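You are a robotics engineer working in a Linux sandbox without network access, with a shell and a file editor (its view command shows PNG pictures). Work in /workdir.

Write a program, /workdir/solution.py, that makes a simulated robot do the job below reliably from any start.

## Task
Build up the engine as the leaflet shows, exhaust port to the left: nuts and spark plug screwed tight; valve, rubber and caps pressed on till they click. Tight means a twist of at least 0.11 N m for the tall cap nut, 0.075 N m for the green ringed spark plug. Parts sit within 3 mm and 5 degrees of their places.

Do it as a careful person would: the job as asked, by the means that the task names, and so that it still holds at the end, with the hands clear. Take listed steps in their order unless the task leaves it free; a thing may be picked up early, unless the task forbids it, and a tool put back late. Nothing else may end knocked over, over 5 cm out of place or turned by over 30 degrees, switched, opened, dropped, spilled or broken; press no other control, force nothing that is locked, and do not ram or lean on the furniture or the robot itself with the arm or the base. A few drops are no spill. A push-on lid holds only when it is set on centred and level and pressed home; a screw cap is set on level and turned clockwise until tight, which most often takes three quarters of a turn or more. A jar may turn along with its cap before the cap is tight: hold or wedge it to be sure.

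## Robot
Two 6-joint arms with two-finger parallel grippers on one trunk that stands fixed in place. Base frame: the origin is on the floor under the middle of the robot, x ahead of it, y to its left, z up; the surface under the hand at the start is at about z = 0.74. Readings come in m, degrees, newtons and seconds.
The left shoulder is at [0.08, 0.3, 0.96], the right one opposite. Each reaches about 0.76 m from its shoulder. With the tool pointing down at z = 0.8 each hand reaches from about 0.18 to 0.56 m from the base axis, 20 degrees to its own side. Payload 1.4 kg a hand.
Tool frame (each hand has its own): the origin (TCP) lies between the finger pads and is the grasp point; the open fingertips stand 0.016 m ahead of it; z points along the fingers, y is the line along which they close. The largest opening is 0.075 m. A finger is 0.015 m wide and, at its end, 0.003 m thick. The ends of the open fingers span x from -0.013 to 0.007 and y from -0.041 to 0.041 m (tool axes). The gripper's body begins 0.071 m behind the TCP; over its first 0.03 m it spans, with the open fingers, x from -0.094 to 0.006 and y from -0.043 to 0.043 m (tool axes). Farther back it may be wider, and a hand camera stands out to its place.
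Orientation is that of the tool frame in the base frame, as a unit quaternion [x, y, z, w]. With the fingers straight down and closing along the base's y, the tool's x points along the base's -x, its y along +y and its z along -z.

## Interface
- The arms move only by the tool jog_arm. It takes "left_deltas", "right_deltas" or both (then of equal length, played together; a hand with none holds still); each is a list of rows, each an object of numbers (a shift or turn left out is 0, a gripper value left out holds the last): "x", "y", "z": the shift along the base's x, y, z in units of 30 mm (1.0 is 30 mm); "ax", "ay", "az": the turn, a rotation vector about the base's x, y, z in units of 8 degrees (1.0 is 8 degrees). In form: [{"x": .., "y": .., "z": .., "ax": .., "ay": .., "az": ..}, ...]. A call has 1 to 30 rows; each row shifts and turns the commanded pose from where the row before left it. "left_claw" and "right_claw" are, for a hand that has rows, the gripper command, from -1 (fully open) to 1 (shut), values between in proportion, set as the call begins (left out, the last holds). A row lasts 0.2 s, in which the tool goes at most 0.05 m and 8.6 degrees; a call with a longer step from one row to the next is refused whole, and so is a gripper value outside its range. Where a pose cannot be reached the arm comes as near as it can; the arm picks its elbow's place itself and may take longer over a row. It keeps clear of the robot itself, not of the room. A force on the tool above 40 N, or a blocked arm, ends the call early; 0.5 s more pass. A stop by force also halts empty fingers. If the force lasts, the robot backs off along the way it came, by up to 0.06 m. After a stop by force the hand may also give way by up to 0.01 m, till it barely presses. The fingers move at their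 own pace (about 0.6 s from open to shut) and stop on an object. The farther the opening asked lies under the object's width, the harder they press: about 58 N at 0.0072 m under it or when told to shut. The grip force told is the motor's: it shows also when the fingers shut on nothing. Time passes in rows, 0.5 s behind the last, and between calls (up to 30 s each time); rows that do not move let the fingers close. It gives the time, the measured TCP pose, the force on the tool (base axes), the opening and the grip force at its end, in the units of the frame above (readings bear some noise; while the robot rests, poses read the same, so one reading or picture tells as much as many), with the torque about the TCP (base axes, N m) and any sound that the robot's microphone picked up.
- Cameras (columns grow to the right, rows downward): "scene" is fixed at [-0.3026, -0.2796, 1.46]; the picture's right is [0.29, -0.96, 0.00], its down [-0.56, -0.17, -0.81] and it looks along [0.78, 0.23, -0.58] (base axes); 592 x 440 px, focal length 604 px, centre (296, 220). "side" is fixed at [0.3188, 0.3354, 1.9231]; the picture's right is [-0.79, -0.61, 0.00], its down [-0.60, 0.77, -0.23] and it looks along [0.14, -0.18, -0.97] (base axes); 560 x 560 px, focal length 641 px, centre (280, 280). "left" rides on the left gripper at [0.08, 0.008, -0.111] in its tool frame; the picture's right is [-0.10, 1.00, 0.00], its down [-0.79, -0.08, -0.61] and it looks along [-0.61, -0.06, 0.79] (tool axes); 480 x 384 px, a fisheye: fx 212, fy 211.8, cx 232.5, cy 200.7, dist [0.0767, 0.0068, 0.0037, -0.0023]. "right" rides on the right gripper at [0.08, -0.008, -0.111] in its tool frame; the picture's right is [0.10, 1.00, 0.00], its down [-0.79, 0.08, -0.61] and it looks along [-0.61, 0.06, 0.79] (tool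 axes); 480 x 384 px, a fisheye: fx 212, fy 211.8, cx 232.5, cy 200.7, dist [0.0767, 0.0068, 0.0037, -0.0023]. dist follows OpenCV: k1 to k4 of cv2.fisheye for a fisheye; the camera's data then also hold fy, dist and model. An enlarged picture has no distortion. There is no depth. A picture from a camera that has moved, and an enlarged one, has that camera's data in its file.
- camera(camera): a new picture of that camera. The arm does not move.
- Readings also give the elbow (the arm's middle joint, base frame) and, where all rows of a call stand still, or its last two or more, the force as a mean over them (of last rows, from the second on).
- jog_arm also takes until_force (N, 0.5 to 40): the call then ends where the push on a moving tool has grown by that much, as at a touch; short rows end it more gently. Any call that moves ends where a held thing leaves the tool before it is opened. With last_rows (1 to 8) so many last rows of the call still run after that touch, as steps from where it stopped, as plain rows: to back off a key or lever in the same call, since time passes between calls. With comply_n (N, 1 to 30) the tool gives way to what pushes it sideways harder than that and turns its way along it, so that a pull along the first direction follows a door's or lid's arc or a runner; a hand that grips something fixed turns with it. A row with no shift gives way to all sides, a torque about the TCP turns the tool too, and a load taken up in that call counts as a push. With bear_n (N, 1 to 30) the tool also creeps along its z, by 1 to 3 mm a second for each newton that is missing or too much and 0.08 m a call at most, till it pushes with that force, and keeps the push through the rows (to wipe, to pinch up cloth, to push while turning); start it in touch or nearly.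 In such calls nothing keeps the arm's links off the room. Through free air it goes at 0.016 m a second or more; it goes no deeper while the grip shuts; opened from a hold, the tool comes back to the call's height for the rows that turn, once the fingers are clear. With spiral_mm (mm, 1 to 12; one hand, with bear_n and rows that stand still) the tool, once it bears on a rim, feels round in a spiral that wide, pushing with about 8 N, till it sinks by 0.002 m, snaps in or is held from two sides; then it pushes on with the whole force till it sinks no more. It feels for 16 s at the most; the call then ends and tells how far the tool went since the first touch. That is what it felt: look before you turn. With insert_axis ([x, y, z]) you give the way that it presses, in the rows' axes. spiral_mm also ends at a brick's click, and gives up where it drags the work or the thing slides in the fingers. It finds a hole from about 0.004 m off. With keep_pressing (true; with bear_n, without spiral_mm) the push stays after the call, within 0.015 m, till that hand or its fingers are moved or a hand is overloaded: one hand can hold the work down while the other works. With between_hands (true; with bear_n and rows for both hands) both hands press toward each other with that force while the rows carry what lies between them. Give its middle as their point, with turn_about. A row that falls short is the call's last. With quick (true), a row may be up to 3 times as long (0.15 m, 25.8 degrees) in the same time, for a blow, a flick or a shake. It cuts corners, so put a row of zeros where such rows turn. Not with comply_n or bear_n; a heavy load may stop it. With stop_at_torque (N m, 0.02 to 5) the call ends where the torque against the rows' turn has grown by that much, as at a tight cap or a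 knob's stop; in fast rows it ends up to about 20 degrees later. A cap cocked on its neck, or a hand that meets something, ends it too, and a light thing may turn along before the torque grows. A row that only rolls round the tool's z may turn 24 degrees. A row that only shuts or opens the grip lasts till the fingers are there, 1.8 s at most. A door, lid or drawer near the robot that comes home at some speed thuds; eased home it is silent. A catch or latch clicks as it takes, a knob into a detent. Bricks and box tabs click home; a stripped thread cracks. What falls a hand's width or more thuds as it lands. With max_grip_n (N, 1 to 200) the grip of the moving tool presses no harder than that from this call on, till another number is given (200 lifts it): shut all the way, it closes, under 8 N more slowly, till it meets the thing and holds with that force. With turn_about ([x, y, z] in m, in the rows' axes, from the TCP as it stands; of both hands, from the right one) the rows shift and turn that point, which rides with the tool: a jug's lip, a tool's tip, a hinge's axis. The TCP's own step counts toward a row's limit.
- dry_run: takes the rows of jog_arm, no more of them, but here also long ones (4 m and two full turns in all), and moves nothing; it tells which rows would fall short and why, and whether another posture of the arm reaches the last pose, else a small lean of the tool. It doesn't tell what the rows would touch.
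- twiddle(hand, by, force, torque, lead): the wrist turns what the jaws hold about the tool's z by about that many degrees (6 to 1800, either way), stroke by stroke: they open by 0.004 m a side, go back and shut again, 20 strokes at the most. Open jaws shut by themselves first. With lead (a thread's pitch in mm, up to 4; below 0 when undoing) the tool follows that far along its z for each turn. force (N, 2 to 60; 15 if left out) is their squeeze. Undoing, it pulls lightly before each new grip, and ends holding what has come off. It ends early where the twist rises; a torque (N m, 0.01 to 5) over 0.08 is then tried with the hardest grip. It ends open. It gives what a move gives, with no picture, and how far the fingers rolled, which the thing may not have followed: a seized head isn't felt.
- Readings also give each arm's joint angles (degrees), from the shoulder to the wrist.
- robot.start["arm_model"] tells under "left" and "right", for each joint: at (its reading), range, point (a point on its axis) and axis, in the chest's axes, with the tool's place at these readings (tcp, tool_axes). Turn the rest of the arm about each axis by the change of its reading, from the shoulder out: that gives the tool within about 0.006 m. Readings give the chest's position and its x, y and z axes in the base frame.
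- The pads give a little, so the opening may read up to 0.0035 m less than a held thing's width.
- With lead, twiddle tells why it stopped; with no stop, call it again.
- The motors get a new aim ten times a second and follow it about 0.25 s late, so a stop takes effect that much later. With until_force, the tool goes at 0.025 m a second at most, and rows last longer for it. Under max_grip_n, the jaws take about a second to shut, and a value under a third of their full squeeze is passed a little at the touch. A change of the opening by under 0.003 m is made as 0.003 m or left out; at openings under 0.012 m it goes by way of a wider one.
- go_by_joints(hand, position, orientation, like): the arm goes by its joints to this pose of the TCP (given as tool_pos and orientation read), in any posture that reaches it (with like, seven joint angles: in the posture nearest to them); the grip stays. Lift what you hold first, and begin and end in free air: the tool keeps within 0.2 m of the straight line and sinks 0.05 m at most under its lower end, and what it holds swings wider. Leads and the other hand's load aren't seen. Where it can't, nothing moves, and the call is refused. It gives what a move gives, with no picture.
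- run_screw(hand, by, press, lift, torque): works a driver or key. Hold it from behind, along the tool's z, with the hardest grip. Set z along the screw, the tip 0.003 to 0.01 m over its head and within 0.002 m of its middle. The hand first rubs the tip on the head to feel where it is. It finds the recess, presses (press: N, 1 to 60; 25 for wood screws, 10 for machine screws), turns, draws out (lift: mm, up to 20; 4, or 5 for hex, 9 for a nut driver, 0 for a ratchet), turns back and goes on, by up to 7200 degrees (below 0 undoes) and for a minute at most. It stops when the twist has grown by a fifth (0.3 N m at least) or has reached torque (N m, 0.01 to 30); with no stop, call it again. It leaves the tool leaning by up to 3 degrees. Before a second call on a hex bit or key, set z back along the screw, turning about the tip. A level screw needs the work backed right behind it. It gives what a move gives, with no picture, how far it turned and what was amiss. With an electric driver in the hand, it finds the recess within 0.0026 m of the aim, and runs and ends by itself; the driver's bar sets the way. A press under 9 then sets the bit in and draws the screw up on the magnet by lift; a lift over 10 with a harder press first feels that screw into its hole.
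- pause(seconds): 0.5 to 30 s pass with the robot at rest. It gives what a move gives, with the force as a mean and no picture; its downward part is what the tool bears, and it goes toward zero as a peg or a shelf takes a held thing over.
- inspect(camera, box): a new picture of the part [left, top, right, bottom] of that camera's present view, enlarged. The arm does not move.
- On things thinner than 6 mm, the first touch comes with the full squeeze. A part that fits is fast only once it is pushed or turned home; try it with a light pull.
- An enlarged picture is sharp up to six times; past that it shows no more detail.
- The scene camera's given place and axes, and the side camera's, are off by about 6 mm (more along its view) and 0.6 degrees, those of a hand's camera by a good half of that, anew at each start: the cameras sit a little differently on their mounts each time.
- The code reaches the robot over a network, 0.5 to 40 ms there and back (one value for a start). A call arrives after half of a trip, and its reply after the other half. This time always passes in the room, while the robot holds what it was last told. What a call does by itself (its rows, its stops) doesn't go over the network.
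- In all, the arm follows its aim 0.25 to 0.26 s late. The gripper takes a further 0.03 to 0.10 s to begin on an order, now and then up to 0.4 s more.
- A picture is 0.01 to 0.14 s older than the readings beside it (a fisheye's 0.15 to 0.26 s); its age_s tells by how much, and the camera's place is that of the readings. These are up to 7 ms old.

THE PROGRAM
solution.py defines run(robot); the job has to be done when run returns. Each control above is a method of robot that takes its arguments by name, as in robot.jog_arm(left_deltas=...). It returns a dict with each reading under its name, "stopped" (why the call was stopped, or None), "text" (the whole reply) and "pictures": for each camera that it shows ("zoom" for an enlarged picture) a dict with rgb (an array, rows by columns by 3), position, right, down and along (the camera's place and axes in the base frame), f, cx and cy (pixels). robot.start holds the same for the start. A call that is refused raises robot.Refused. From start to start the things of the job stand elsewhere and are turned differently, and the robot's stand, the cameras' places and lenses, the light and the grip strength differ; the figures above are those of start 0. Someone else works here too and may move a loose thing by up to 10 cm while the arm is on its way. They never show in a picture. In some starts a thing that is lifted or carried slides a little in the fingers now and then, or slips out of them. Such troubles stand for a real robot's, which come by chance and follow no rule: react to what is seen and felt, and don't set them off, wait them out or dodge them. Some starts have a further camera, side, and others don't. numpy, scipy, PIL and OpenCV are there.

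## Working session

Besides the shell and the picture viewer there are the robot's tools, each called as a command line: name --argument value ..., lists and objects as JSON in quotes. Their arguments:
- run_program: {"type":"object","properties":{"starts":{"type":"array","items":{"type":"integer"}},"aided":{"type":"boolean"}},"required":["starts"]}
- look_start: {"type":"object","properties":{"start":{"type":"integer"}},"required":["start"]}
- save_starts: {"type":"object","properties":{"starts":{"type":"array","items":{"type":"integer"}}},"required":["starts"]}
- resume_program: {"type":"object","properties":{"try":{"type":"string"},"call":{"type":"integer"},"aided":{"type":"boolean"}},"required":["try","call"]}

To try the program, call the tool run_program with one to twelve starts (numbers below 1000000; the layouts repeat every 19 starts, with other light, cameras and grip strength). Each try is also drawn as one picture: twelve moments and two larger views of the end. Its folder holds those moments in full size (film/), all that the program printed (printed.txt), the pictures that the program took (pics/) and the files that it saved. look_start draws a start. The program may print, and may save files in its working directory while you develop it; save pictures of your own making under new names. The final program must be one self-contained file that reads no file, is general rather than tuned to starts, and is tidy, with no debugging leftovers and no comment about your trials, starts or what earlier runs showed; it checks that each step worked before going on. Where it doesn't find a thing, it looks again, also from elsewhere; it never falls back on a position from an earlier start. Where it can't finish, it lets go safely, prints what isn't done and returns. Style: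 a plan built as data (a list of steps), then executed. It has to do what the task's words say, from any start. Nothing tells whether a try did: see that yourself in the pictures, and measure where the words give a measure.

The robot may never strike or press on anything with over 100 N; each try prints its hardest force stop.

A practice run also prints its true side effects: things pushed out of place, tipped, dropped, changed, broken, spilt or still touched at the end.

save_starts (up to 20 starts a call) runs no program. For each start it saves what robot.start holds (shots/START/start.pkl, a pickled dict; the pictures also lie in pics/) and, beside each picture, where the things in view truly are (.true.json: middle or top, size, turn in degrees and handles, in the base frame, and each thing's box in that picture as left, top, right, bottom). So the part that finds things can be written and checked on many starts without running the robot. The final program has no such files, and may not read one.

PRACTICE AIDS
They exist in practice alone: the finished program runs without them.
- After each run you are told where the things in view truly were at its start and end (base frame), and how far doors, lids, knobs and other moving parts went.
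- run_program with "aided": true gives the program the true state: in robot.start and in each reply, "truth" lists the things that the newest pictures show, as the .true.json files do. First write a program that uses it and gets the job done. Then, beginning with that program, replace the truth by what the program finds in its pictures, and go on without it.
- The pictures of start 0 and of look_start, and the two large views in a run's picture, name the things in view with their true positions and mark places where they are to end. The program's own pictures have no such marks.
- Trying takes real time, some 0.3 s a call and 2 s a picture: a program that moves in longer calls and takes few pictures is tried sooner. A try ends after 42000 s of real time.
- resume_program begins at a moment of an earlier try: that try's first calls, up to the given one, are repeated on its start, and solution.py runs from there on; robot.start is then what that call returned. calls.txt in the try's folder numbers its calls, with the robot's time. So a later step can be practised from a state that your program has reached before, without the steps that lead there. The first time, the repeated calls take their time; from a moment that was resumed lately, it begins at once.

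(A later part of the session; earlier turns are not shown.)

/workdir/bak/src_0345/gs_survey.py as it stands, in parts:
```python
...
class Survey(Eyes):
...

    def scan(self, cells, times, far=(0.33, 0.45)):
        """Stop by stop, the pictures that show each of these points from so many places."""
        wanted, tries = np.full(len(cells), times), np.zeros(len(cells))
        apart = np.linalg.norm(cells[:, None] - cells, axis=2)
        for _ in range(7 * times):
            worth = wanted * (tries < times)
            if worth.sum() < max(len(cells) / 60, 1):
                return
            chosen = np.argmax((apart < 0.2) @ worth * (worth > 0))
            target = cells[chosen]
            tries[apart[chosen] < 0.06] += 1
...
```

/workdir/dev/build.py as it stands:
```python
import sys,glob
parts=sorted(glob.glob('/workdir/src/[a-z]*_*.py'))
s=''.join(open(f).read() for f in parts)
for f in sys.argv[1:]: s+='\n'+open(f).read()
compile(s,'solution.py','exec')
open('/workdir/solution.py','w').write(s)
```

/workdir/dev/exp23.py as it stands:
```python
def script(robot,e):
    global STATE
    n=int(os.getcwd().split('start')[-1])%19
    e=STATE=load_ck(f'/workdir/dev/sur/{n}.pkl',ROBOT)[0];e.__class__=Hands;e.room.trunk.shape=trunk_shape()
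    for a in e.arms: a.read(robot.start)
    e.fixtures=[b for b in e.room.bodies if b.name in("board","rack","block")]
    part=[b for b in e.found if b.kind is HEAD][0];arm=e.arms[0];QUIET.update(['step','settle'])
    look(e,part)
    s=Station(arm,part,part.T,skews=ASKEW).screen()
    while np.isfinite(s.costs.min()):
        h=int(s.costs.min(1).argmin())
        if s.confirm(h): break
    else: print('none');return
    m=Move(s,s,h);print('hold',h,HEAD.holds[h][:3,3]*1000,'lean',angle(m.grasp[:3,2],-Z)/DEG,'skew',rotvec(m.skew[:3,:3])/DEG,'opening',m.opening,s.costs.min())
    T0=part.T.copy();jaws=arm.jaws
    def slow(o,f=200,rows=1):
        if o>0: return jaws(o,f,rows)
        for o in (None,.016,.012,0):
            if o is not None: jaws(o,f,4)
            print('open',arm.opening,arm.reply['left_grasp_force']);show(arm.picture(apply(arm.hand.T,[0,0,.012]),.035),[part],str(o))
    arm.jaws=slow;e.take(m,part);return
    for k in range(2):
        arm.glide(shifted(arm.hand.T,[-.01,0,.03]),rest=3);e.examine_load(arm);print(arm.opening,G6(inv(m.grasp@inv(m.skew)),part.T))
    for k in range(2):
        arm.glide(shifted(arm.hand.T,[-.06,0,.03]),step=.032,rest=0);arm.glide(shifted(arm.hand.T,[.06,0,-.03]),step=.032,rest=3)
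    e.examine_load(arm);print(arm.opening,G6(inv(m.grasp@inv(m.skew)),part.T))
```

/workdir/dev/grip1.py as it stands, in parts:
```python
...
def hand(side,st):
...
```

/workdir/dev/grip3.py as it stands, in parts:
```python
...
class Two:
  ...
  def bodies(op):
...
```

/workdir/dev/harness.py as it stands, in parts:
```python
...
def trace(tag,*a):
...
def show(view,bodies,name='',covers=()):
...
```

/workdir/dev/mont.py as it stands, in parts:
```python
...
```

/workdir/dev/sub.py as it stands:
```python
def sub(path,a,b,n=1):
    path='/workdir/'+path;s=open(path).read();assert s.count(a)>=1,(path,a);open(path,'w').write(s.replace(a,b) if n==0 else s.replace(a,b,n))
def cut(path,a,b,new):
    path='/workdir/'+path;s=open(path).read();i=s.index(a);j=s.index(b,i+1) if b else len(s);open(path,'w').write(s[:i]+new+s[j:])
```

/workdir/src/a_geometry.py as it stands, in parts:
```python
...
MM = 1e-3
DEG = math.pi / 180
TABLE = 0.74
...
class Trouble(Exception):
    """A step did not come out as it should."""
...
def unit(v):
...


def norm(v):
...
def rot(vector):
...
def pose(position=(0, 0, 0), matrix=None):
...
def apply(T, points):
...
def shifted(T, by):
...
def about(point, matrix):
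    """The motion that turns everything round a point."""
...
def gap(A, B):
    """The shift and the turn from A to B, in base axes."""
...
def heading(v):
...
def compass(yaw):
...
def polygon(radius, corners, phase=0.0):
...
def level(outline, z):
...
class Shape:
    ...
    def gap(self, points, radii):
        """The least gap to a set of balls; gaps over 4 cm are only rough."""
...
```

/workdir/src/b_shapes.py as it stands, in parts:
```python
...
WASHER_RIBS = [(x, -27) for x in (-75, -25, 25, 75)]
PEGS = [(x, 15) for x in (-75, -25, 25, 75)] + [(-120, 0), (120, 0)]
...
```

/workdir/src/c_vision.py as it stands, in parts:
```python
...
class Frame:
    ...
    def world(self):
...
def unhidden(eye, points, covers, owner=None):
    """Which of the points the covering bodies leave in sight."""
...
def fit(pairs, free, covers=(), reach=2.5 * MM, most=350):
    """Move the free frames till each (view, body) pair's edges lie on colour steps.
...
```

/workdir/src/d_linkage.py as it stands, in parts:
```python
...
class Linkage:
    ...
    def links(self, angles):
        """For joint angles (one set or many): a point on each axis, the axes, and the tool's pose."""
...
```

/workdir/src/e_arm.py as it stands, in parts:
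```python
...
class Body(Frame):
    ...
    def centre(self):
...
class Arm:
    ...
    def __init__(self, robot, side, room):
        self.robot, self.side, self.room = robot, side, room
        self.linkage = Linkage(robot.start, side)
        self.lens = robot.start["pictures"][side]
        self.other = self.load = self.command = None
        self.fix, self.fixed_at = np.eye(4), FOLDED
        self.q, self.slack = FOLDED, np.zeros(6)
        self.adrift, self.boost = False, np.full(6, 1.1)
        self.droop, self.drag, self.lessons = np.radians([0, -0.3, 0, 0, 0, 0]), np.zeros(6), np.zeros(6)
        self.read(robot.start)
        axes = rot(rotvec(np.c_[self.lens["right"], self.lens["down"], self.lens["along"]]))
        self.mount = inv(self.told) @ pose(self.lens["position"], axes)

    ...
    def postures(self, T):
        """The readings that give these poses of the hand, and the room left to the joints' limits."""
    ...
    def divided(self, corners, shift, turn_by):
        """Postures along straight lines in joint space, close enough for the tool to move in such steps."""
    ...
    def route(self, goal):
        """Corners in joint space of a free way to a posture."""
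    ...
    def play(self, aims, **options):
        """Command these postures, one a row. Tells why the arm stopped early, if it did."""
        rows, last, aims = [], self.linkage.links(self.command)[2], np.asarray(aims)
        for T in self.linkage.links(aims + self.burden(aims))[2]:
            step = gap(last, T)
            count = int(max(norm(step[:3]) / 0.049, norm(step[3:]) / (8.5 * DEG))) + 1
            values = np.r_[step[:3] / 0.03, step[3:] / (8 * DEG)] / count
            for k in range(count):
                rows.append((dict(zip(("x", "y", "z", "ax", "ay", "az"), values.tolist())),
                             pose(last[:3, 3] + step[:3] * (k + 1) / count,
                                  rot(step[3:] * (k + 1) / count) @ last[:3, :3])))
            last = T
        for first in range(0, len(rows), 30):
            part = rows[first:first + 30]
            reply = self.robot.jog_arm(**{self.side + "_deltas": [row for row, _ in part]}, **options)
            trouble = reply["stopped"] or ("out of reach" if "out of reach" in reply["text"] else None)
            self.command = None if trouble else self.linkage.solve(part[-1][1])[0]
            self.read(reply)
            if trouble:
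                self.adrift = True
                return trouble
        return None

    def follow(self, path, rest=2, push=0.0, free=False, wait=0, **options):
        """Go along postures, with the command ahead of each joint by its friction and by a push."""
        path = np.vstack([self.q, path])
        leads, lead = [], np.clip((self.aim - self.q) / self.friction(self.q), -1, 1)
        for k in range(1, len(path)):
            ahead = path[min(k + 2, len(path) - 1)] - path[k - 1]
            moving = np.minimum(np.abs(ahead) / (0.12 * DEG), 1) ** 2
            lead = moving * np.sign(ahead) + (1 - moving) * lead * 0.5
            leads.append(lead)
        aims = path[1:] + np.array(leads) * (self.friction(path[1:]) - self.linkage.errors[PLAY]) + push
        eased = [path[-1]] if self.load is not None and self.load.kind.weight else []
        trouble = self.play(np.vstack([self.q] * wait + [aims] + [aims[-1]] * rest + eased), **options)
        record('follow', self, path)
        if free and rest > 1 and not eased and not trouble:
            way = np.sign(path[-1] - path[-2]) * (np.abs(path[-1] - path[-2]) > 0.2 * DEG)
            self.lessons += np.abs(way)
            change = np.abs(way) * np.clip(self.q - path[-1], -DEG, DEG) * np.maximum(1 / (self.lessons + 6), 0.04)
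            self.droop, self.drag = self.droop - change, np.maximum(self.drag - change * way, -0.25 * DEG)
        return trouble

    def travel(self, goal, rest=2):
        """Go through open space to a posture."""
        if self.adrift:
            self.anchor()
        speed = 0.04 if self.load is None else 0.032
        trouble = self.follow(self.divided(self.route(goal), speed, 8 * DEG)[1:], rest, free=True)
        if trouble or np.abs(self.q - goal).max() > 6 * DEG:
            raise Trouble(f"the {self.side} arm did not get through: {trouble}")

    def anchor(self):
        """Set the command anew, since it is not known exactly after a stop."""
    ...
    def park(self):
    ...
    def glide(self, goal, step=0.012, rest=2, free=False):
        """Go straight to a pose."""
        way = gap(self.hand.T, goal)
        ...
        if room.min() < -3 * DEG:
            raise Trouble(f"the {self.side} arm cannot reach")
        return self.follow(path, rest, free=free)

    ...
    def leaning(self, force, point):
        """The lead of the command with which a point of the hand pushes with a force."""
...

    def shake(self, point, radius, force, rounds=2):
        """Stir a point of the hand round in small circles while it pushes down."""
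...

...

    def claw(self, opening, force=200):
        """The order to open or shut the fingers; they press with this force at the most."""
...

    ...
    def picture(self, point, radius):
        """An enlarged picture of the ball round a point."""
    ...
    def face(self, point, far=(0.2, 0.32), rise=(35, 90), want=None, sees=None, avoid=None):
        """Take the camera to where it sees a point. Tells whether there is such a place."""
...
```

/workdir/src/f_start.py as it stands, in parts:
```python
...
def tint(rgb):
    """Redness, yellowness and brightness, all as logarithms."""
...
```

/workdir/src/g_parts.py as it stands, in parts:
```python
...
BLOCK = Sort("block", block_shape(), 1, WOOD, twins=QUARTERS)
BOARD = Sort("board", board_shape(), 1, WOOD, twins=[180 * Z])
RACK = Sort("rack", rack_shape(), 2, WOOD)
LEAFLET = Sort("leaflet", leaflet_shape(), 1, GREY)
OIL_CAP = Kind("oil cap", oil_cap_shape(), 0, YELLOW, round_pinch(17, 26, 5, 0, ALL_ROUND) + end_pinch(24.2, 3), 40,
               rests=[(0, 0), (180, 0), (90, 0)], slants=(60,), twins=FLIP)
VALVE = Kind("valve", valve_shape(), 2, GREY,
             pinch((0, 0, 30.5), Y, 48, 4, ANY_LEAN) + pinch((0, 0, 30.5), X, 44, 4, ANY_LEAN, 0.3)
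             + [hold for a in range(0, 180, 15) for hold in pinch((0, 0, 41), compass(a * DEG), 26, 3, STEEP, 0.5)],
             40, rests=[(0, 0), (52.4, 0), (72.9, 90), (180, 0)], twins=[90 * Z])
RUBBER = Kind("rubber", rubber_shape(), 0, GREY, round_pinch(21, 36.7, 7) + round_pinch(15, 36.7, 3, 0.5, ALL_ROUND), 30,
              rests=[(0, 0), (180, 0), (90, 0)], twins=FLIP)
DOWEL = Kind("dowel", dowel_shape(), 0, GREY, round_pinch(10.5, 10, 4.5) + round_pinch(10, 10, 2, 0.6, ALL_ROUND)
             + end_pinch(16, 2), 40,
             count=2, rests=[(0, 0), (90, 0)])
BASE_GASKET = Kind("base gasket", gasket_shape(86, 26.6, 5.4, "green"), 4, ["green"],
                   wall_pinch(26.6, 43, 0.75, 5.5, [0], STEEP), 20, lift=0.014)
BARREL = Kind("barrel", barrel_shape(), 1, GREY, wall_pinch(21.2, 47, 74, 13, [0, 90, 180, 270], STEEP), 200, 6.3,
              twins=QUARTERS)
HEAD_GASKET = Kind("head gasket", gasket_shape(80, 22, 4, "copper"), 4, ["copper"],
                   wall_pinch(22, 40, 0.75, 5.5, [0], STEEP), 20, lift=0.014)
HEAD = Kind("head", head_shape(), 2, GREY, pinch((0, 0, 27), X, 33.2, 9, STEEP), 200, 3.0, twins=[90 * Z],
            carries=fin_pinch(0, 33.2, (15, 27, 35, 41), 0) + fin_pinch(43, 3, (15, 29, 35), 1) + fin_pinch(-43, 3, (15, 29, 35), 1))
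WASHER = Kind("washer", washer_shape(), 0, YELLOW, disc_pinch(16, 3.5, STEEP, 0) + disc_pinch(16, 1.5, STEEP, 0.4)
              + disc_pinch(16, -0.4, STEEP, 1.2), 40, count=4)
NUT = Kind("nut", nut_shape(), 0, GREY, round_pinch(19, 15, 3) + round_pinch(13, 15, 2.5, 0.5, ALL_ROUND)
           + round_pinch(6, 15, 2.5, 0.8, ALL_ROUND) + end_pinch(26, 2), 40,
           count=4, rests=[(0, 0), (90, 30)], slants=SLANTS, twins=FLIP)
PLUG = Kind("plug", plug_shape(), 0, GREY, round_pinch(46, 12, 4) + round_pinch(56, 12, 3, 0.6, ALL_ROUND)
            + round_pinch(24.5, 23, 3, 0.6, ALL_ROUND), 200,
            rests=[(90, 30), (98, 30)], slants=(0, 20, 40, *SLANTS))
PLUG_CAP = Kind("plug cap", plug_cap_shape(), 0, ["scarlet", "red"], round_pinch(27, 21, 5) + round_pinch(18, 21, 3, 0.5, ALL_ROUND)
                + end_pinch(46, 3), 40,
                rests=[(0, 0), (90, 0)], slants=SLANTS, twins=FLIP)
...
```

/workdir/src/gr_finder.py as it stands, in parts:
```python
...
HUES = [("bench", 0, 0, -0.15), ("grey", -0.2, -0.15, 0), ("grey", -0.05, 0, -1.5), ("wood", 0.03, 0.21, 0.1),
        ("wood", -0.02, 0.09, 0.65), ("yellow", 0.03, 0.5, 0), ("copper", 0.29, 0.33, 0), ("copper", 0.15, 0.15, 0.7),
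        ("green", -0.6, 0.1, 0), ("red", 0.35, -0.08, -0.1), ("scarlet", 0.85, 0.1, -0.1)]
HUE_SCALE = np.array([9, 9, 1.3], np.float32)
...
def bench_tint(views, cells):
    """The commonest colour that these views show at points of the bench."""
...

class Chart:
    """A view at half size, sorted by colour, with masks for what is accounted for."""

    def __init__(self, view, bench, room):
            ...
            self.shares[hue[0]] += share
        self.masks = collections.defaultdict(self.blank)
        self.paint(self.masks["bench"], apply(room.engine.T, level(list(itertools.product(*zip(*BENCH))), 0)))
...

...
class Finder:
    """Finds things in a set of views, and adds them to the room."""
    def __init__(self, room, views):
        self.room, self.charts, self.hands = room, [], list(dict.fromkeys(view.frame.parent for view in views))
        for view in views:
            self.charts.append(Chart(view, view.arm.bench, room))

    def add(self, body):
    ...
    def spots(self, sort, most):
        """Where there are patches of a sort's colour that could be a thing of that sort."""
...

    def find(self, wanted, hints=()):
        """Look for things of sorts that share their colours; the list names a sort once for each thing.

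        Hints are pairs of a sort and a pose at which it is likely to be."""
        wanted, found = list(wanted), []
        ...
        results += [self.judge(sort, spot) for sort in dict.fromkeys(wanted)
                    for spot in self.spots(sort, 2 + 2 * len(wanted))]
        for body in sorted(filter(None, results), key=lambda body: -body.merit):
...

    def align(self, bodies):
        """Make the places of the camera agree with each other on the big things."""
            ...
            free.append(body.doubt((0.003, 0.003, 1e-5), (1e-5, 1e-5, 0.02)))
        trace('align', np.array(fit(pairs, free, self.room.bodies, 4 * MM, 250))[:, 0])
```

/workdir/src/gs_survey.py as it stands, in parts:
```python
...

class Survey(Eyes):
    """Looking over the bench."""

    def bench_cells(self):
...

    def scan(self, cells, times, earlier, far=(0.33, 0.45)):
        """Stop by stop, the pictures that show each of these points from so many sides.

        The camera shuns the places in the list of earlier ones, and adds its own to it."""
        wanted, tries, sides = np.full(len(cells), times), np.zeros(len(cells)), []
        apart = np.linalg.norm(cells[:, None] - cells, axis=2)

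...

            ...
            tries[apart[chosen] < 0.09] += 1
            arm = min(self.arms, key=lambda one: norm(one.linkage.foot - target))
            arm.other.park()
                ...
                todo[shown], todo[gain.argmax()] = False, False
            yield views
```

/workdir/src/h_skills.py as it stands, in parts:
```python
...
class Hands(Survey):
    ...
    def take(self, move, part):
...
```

View /tmp/a.png

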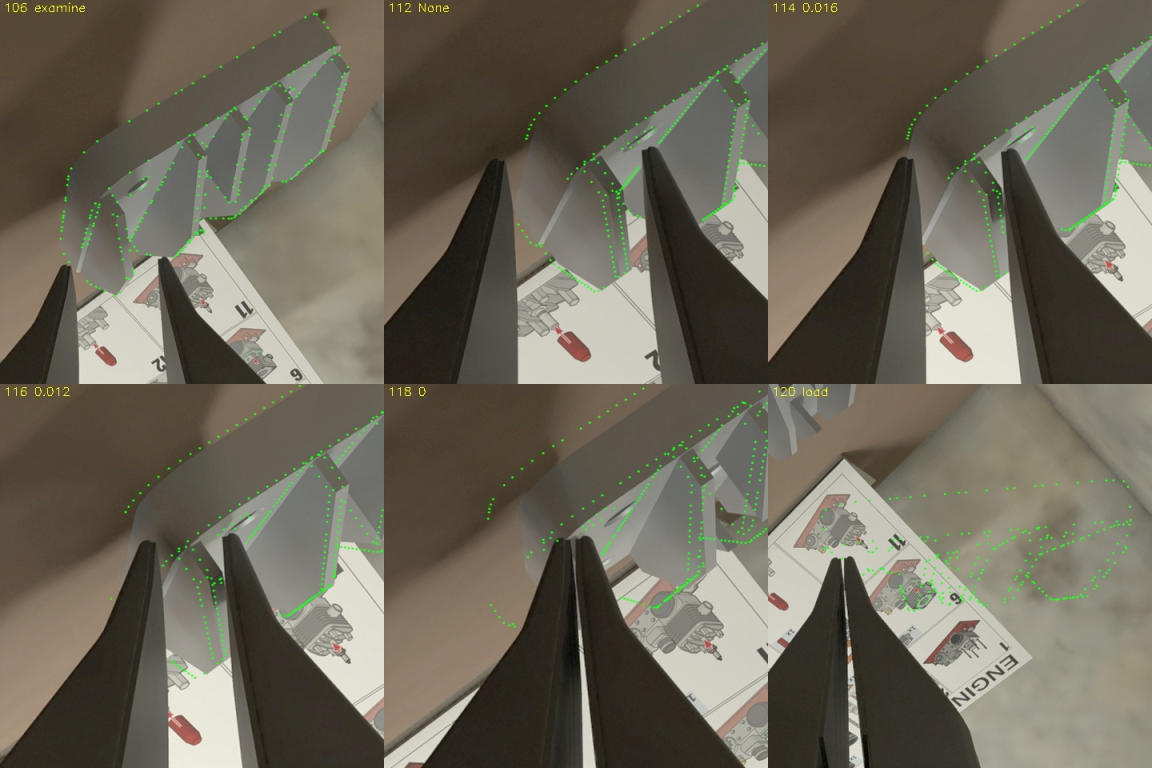

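```bash
cd /workdir/dev; python3 - <<'E'
from sub import *
cut('dev/exp23.py',"    T0=part.T.copy();jaws","    for k in range(2):","    e.take(m,part)\n")
E
python3 build.py harness.py lay9.py exp23.py
```

```text
(no output)
```

resume_program --try "048_start0" --call 100

```text
start 0: the program ran to its end; ended at 123 s after 25 calls; force stops 0; side effects: none; picture: runs/055_start0/film.png
truly, at the start (base frame, m): base gasket middle [0.546, 0.226, 0.755], turned -135.0 degrees; copper head gasket middle [0.631, 0.312, 0.755], turned -135.0 degrees; finned barrel middle [0.677, 0.128, 0.777], turned -108.0 degrees; cylinder head middle [0.797, 0.244, 0.756], turned -70.0 degrees; hollow dowel middle [0.549, 0.329, 0.748], turned 131.0 degrees; hollow dowel middle [0.577, -0.137, 0.748], turned -74.0 degrees; thick washer middle [0.412, 0.118, 0.756], turned -135.0 degrees; thick washer middle [0.377, 0.083, 0.756], turned -135.0 degrees; thick washer middle [0.342, 0.047, 0.756], turned -135.0 degrees; thick washer middle [0.306, 0.012, 0.756], turned -135.0 degrees; tall cap nut middle [0.446, 0.052, 0.754], turned 167.0 degrees; tall cap nut middle [0.337, 0.097, 0.747], turned -22.0 degrees; tall cap nut middle [0.412, 0.011, 0.754], turned 81.0 degrees; tall cap nut middle [0.253, -0.034, 0.752], turned -47.0 degrees; green ringed spark plug middle [0.323, -0.139, 0.757], turned -135.0 degrees; plug cap middle [0.477, -0.206, 0.75], turned 31.0 degrees
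truly, at the end (base frame, m): base gasket middle [0.546, 0.226, 0.755], turned -135.0 degrees; copper head gasket middle [0.631, 0.311, 0.755], turned -135.0 degrees; finned barrel middle [0.677, 0.128, 0.777], turned -108.0 degrees; cylinder head middle [0.804, 0.239, 0.756], turned -66.0 degrees; hollow dowel middle [0.549, 0.329, 0.748], turned 131.0 degrees; hollow dowel middle [0.577, -0.137, 0.748], turned -74.0 degrees; thick washer middle [0.412, 0.118, 0.756], turned -135.0 degrees; thick washer middle [0.377, 0.083, 0.756], turned -135.0 degrees; thick washer middle [0.342, 0.047, 0.756], turned -135.0 degrees; thick washer middle [0.306, 0.012, 0.756], turned -135.0 degrees; tall cap nut middle [0.446, 0.052, 0.754], turned 167.0 degrees; tall cap nut middle [0.337, 0.097, 0.747], turned -22.0 degrees; tall cap nut middle [0.412, 0.011, 0.754], turned 81.0 degrees; tall cap nut middle [0.253, -0.034, 0.752], turned -47.0 degrees; green ringed spark plug middle [0.323, -0.139, 0.757], turned -135.0 degrees; plug cap middle [0.477, -0.206, 0.75], turned 31.0 degrees
0.0 [16.53 -2.4   5.19 -1.29  1.59  1.79]
load head 0.03 [-9.26 -0.13 -3.72] [ 0.67 -6.52  1.13] sd [0.54 1.14 0.41]
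0.0 [16.53 -2.4   5.19 -1.29  1.59  1.79]
```

```bash
cd /workdir/runs/055_start0; cut -c1-220 log.txt | tail -13; python3 ../../dev/mont.py 3 0.7 $(ls v*.jpg | tail -6)
```

```text
hold 113 [-43.   -38.71  27.85] lean 53.99999999999998 skew [  0.   0. -15.] opening 0.024999999999999998 5.216614109456613
level [[0.]
 [0.]] [0. 0. 0.] [0. 0. 0.]
examine head 0.79 [-0.02 -0.67 -3.21] [-0.23  0.37 -0.04]
examine head 0.82 [ 0.42 -0.07 -0.17] [ 0.09 -0.06  0.13]
grip 0.00 44.60
load head 0.08 [  4.75  -3.99 -11.73] [-0.98  8.38  2.29] sd [0.39 0.79 0.25]
load head 0.08 [-11.03  -0.87  -6.23] [  1.48 -12.41  -0.68] sd [0.39 0.8  0.31]
0.0 [16.53 -2.4   5.19 -1.29  1.59  1.79]
load head 0.01 [ 0.64 -2.21 -1.81] [ -0.72 -12.9   -0.13] sd [0.52 1.19 0.87]
0.0 [16.53 -2.4   5.19 -1.29  1.59  1.79]
load head 0.03 [-9.26 -0.13 -3.72] [ 0.67 -6.52  1.13] sd [0.54 1.14 0.41]
0.0 [16.53 -2.4   5.19 -1.29  1.59  1.79]
```

View /tmp/a.png

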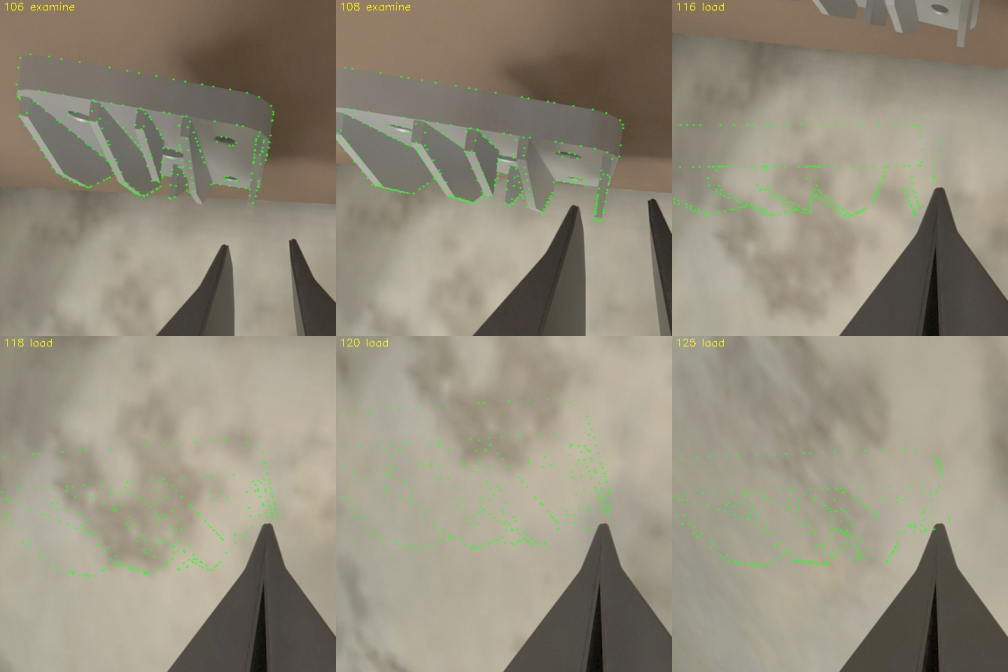

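```bash
cd /workdir; cd dev; grep -h -n "insert(\|press(\|bed(" exp1[0-9]*.py | cut -c1-230 | sort -u -t: -k2 | head -14; sed -n 1,30p exp13_gasket.py | cut -c1-240
```

```text
8:        e.insert(arm,lambda:at_(STUD_TOP-87),7*MM)
5:    arm.jaws(0,200,rows=3);press(e,arm,at_);finish(e,arm,at_,'rubber')
4:    e.insert(arm,lambda:at_(10),7*MM)
9:    e.insert(arm,lambda:at_(STUD_TOP-159),7*MM);e.bed(arm,at_(0))
10:    tool=e.insert(arm,lambda:at_(12),5*MM,.8*MM)
4:    tool=e.insert(arm,lambda:at_(STUD_TOP-171),4.5*MM,.5*MM)
13:    tool=e.insert(arm,lambda:at_(STUD_TOP-171),6*MM,.5*MM)
9:    tool=e.insert(arm,lambda:at_(STUD_TOP-173.5),4*MM,.6*MM)
def hang(e,at_):
    out=[at_(0),at_(11)]
    for s in (1,-1): out.append(about(at_(5.5)[:3,3],rot(e.engine.T[:3,:3]@unit(np.array([1.,-1,0]))*s*7.6*DEG))@at_(5.5))
    return out
def script(robot,e):
    P=e.P;QUIET.update(['step','settle','line up','load'])
    part=P['green'];at_=lambda h:shifted(e.engine.T@e.S,h*MM*Z);arm=e.arms[1]
    for k in range(5):
        e.locate(arm,part,hang(e,at_))
        T=inv(e.engine.T)@part.world();back=inv(e.S)
        holes=[apply(T,apply(back,np.array([x,y,93.5])*MM))*1000-[x,y,93.5] for x,y in STUDS[:2]];print('holes',*holes)
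        j=int(np.argmax([h[2] for h in holes]))
        if holes[j][2]<2: break
        top=e.place(*(holes[j]*[0,0,1]+[*STUDS[j],93.5]))
        poses=[]
        for yaw,lean in itertools.product(range(0,360,15),range(12,54,6)):
            R=stance(yaw*DEG,lean*DEG);poses.append(pose(top+MM*Z-R@np.array([FINGER_EDGE,0,16])*MM,R))
        poses=np.array(poses);cost=steep(poses)+2*(poses[:,:3,1]@unit((top-e.place(0,0,93))*[1,1,0]))**2
        arm,T=best_touch(e.arms,poses,cost,.016,[part],.09);print(arm.side,angle(T[:3,2],-Z)/DEG,heading(T[:3,1])/DEG)
        arm.other.park();arm.jaws(.016)
        if k==0 or norm(arm.hand.T[:3,3]-T[:3,3])>.06: arm.travel(arm.postures(shifted(T,.09*Z))[0])
        arm.glide(shifted(T,.012*Z));e.orient(arm,top,part);arm.settle(shifted(T,.004*Z));arm.sink(top,6*MM)
        print('touch',G6(T,arm.hand.T))
        by=-e.engine.T[:3,:3]@(holes[j]*[1,1,0]);by=unit(by)*(norm(by)+1)*MM
        H=arm.hand.T;path=arm.postures(np.array([shifted(H,by*s) for s in np.linspace(.2,1,5)]))[0]
        arm.follow(path,push=arm.leaning(-Z*1.5,top));print('dragged',by*1000,G6(H,arm.hand.T),said(arm.reply))
        arm.play([arm.q]);arm.glide(shifted(arm.hand.T,.04*Z),rest=3)
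    arm.glide(shifted(arm.hand.T,.06*Z))
    seated(e,part,at_(0));checkpoint(e,'green')
    part=P['barrel'];arm,at_=bring(e,part,ipose(0,0,83.5),STUD_TOP-83.5-10,0)
```

```bash
cd /workdir/dev; python3 - <<'E'
from sub import *
# ---- arm
sub('src/e_arm.py','''        self.adrift, self.boost = False, np.full(6, 1.1)''','''        self.adrift, self.boost, self.clicks, self.bench = False, np.full(6, 1.1), 0, None''')
sub('src/e_arm.py','''            reply = self.robot.jog_arm(**{self.side + "_deltas": [row for row, _ in part]}, **options)
''','''            try:
                reply = self.robot.jog_arm(**{self.side + "_deltas": [row for row, _ in part]}, **options)
            except self.robot.Refused as refusal:
                return str(refusal)
            self.clicks += any(sound in reply["text"].partition("heard")[2] for sound in ("snap", "click"))
''')
sub('src/e_arm.py','''        if free and rest > 1 and not eased and not trouble:''','''        if trouble:
            raise Trouble(f"the {self.side} arm was stopped: {trouble}")
        if free and rest > 1 and not eased:''')
sub('src/e_arm.py','''-0.25 * DEG)
        return trouble
''','''-0.25 * DEG)
''')
sub('src/e_arm.py','''        trouble = self.follow(self.divided(self.route(goal), speed, 8 * DEG)[1:], rest, free=True)
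        if trouble or np.abs(self.q - goal).max() > 6 * DEG:
            raise Trouble(f"the {self.side} arm did not get through: {trouble}")''','''        self.follow(self.divided(self.route(goal), speed, 8 * DEG)[1:], rest, free=True)
        if np.abs(self.q - goal).max() > 6 * DEG:
            raise Trouble(f"the {self.side} arm did not get through")''')
sub('src/e_arm.py','''        return self.follow(path, rest, free=free)''','''        self.follow(path, rest, free=free)''')
cut('src/e_arm.py','    def shake(','    def claw(','''    def shake(self, point, radius, twist, force):
        """Stir a point of the hand round in small circles, and twist it to and fro, while it pushes down."""
        shares = np.abs(np.sin(np.linspace(0, math.pi, 22)[1:])) ** 0.5
        circles = [shifted(about(point, rot(Z * twist * share * math.sin(k * 0.6))) @ self.hand.T,
                           radius * share * compass(k * math.pi / 4)) for k, share in enumerate(shares)]
        self.follow(self.postures(np.array(circles))[0], rest=1, push=np.outer(shares, self.leaning(-force * Z, point)))

    def press(self, point, force):
        """Push a point of the hand down with a force, and ease off again."""
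        if self.adrift:
            self.anchor()
        start, lead = self.q, self.leaning(-force * Z, point)
        way = gap(*self.linkage.links(np.array([start, start + lead]))[2])
        shares = np.linspace(0, 1, min(int(max(norm(way[:3]) / 0.03, norm(way[3:]) / (6 * DEG))) + 2, 14))
        self.play(start + np.r_[shares[1:], 1, 1, shares[-2::-1]][:, None] * lead)

''')
# ---- finder
cut('src/gr_finder.py','class Chart:','        self.masks = coll','''def hue_shares(rgb, bench):
    """For each named colour: how surely each pixel has it."""
    colour, named = tint(rgb) - np.float32(bench), collections.defaultdict(float)
    apart = np.array([np.sum(((colour - np.float32(hue[1:])) * HUE_SCALE) ** 2, -1) for hue in HUES])
    shares = np.exp(apart.min(0) - apart)
    for hue, share in zip(HUES, shares / shares.sum(0)):
        named[hue[0]] += share
    return named


class Chart:
    """A view at half size, sorted by colour, with masks for what is accounted for."""

    def __init__(self, view, room):
        self.view = view
        self.shares = hue_shares(cv2.resize(view.soft, None, fx=0.5, fy=0.5, interpolation=cv2.INTER_AREA), view.arm.bench)
''')
sub('src/gr_finder.py','''        self.room, self.charts, self.hands = room, [], list(dict.fromkeys(view.frame.parent for view in views))
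        for view in views:
            self.charts.append(Chart(view, view.arm.bench, room))
''','''        self.room, self.charts = room, [Chart(view, room) for view in views]
        self.hands = list(dict.fromkeys(view.frame.parent for view in views))
''')
sub('src/gr_finder.py','''    def find(self, wanted, hints=()):
        """Look for things of sorts that share their colours; the list names a sort once for each thing.

        Hints are pairs of a sort and a pose at which it is likely to be."""''','''    def find(self, wanted, hints=(), spots=None):
        """Look for things of sorts that share their colours; the list names a sort once for each thing.

        Hints are pairs of a sort and a pose at which it is likely to be. With spots, it looks only there."""''')
sub('src/gr_finder.py','''for spot in self.spots(sort, 2 + 2 * len(wanted))]''','''for spot in spots or self.spots(sort, 2 + 2 * len(wanted))]''')
sub('src/gr_finder.py','''        trace('align', np.array(fit(pairs, free, self.room.bodies, 4 * MM, 250))[:, 0])''','''        trace('align', np.array([m for m, _ in fit(pairs, free, self.room.bodies, 4 * MM, 250)]))''')
# ---- survey
sub('src/gs_survey.py','''class Survey(Eyes):
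    """Looking over the bench."""
''','''FIXTURES = [BLOCK, BOARD, RACK, LEAFLET]
BIG_THINGS = [[BLOCK, BOARD], [BASE_GASKET], [HEAD_GASKET], [RACK], [BARREL, HEAD], [LEAFLET]]
SMALL_THINGS = [[OIL_CAP, WASHER], [PLUG_CAP], [VALVE, RUBBER, PLUG], [NUT, DOWEL]]


class Survey(Eyes):
    """Looking over the bench."""

    def __init__(self, robot):
        super().__init__(robot)
        self.eyes = []

    def things(self, *sorts):
        return [body for body in self.room.bodies if getattr(body, "kind", None) in sorts]

    def loose(self, kind):
        return [part for part in self.things(kind) if not part.fitted]

    def nearest_arm(self, point):
        return min(self.arms, key=lambda arm: norm(arm.linkage.foot - point))
''')
sub('src/gs_survey.py','''    def scan(self, cells, times, earlier, far=(0.33, 0.45)):
        """Stop by stop, the pictures that show each of these points from so many sides.

        The camera shuns the places in the list of earlier ones, and adds its own to it."""
        wanted, tries, sides = np.full(len(cells), times), np.zeros(len(cells)), []''','''    def scan(self, cells, times, far=(0.33, 0.45)):
        """Pictures that show each of these points from so many sides. The camera shuns the places of earlier scans."""
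        wanted, tries, sides, earlier = np.full(len(cells), times), np.zeros(len(cells)), [], self.eyes''')
sub('src/gs_survey.py','''            arm = min(self.arms, key=lambda one: norm(one.linkage.foot - target))''','''            arm = self.nearest_arm(target)''')
sub('src/gs_survey.py','''            yield views
''','''            yield from views

    def close_views(self, part, count):
        """A wide and a close picture of a part from each of so many sides; one of them shows an end of it."""
        point, radius, axis, ways = part.centre(), part.shape.radius, part.world()[:3, 2], []
        ring = point + level(np.vstack([polygon(0.7 * radius, 6), [0, 0]]), 0)

        def want(eyes):
            way = unit(eyes - point)
            return sum((5 * np.exp(-np.sum((way - old) ** 2, 1) / 0.35 ** 2) for old in ways), 3 * np.maximum(0.6 - abs(way @ axis), 0))

        for _ in range(count):
            for share, arm in itertools.product((0.8, 0.4), sorted(self.arms, key=lambda one: norm(one.linkage.foot - point))):
                covers = [body for body in self.room.bodies if body is not part] + [self.room.trunk]
                arm.other.park()
                if arm.face(point, (0.17 + radius, 0.3 + radius), (40, 90), want, lambda eye: unhidden(eye, ring, covers).mean() > share):
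                    yield from (arm.picture(point, 0.2), arm.picture(point, radius + 0.025))
                    ways.append(unit(apply(arm.hand.T, arm.mount[:3, 3]) - point))
                    break

    def hints(self):
        """Where things are likely to be, going by those that have been found."""
        hints = []
        for board in self.things(BOARD):
            hints += [(WASHER, board.T @ pose((x * MM, y * MM, 0.015))) for x, y in WASHER_RIBS]
            hints += [(NUT, board.T @ pose((x * MM, y * MM, 0.008))) for x, y in PEGS[:4]]
        for gasket in self.loose(BASE_GASKET) + self.loose(HEAD_GASKET):
            hints += [(RACK, pose((*gasket.T[:2, 3], TABLE), rot(Z * (heading(gasket.T[:3, 0]) + k * math.pi / 2))) @ pose(0.06 * X))
                      for k in range(4)]
        return hints

    def finder(self, views):
        for arm in self.arms:
            if arm.bench is None and any(view.arm is arm for view in views):
                arm.bench = bench_tint([view for view in views if view.arm is arm], self.bench_cells())
        return Finder(self.room, views)

    def survey(self, cells, far=(0.33, 0.45)):
        """Look over these points of the bench for all the things that are not yet known."""
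        views = list(self.scan(cells, 2, far))
        self.room.bodies = [body for body in self.room.bodies if body.name != "unknown"]
        finder = self.finder(views)
        for groups in (BIG_THINGS, SMALL_THINGS):
            for group in groups:
                wanted = [sort for sort in group for _ in range(sort.count - len(self.things(sort)))]
                if wanted:
                    finder.find(wanted, self.hints())
            if groups is BIG_THINGS:
                finder.align(self.things(*FIXTURES))

    def look_at(self, part):
        """Find a loose part anew from close by, however it lies. Gives None if it is not there."""
        views = list(self.close_views(part, 2))
        self.room.bodies.remove(part)
        finder = self.finder(views)
        finder.align([body for body in self.things(*FIXTURES) if norm(body.centre() - part.centre()) < 0.25])
        found = finder.find([part.kind], [(part.kind, part.T)], [part.centre()])
        for view in views[1::2]:
            show(view, found, 'look at')
        if found and found[0].merit < 0.8:
            self.room.bodies.remove(found.pop())
        trace('look at', part.name, [(gap(part.T, new.T) * np.repeat([1000, 1 / DEG], 3), new.merit) for new in found])
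        return found[0] if found else None

    def search(self, kind, last):
        """Look for a part round the place where it was last known to be, and then all over the bench."""
        cells = self.bench_cells()
        nearby = [] if last is None else [(cells[np.linalg.norm((cells - last)[:, :2], axis=1) < 0.15], (0.26, 0.38))]
        for area, far in nearby + [(cells, (0.33, 0.45)), (cells, (0.26, 0.36))]:
            self.survey(area, far)
            for part in self.loose(kind):
                part = self.look_at(part)
                if part is not None:
                    return part
        raise Trouble(f"no {kind.name} is to be found")
''')
E
sed -n 100,154p ../src/d_linkage.py | head -30; grep -h "heard" ../runs/0[34]*/replies.txt | sed 's/.*heard/heard/' | cut -c1-60 | sort | uniq -c; grep -h "stopped=stopped" ../runs/*/replies.txt | sed 's/.*stopped=//; s/|.*//; s/row [0-9]*//' | cut -c1-170 | sort | uniq -c
```

```text
        """The links where they truly are at the given readings."""
        points, axes, T = self.links(q + self.slip(q, slack))
        base = self.base()
        return apply(base, points), axes @ base[:3, :3].T, base @ T

    def readings(self, T):
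        """The readings at which the tool truly has these poses, and the room left to the limits."""
        angles, room = self.solve(inv(self.base()) @ T)
        q = angles - self.slip(angles - self.errors[OFFSET])
        return q, np.minimum(room, np.minimum(q - self.limits[:, 0], self.limits[:, 1] - q).min(-1))

    def jacobian(self, q, point=None):
        points, axes, T = self.true(q)
        return np.c_[np.cross(axes, (T[:3, 3] if point is None else point) - points), axes].T

    def influence(self, q, slack):
        """The tool's true pose, and how each error nudges it."""
        T = self.true(q, slack)[2]
        back = np.kron(np.eye(2), T[:3, :3].T)
        J = back @ self.jacobian(q)
        base = np.eye(6)
        base[:3, 3:] = np.cross(np.eye(3), T[:3, 3] - self.foot).T
        return T, np.hstack([J, J * self.weight(q), J * slack, back @ base, np.eye(6)])


def calibrate(sightings, engine, engine_free):
    """Fit the arms' errors, and the engine's place, to hand poses that were seen relative to the engine."""
    linkages = list(dict.fromkeys(s[0] for s in sightings))
    size = len(ERROR_SPREAD)
    sigma = np.r_[np.array([0.05, 0.05, 0.2]) * (1 if engine_free else 1e-7), np.tile(ERROR_SPREAD, len(linkages))]
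     13 stopped in  (left hand): the arm was blocked (hand on something outside); the commanded pose is now the measured one 
      1 stopped in  (left hand): the held thing left the tool; the commanded pose is now the measured one 
      3 stopped in  (right hand): the arm was blocked; the commanded pose is now the measured one 
```

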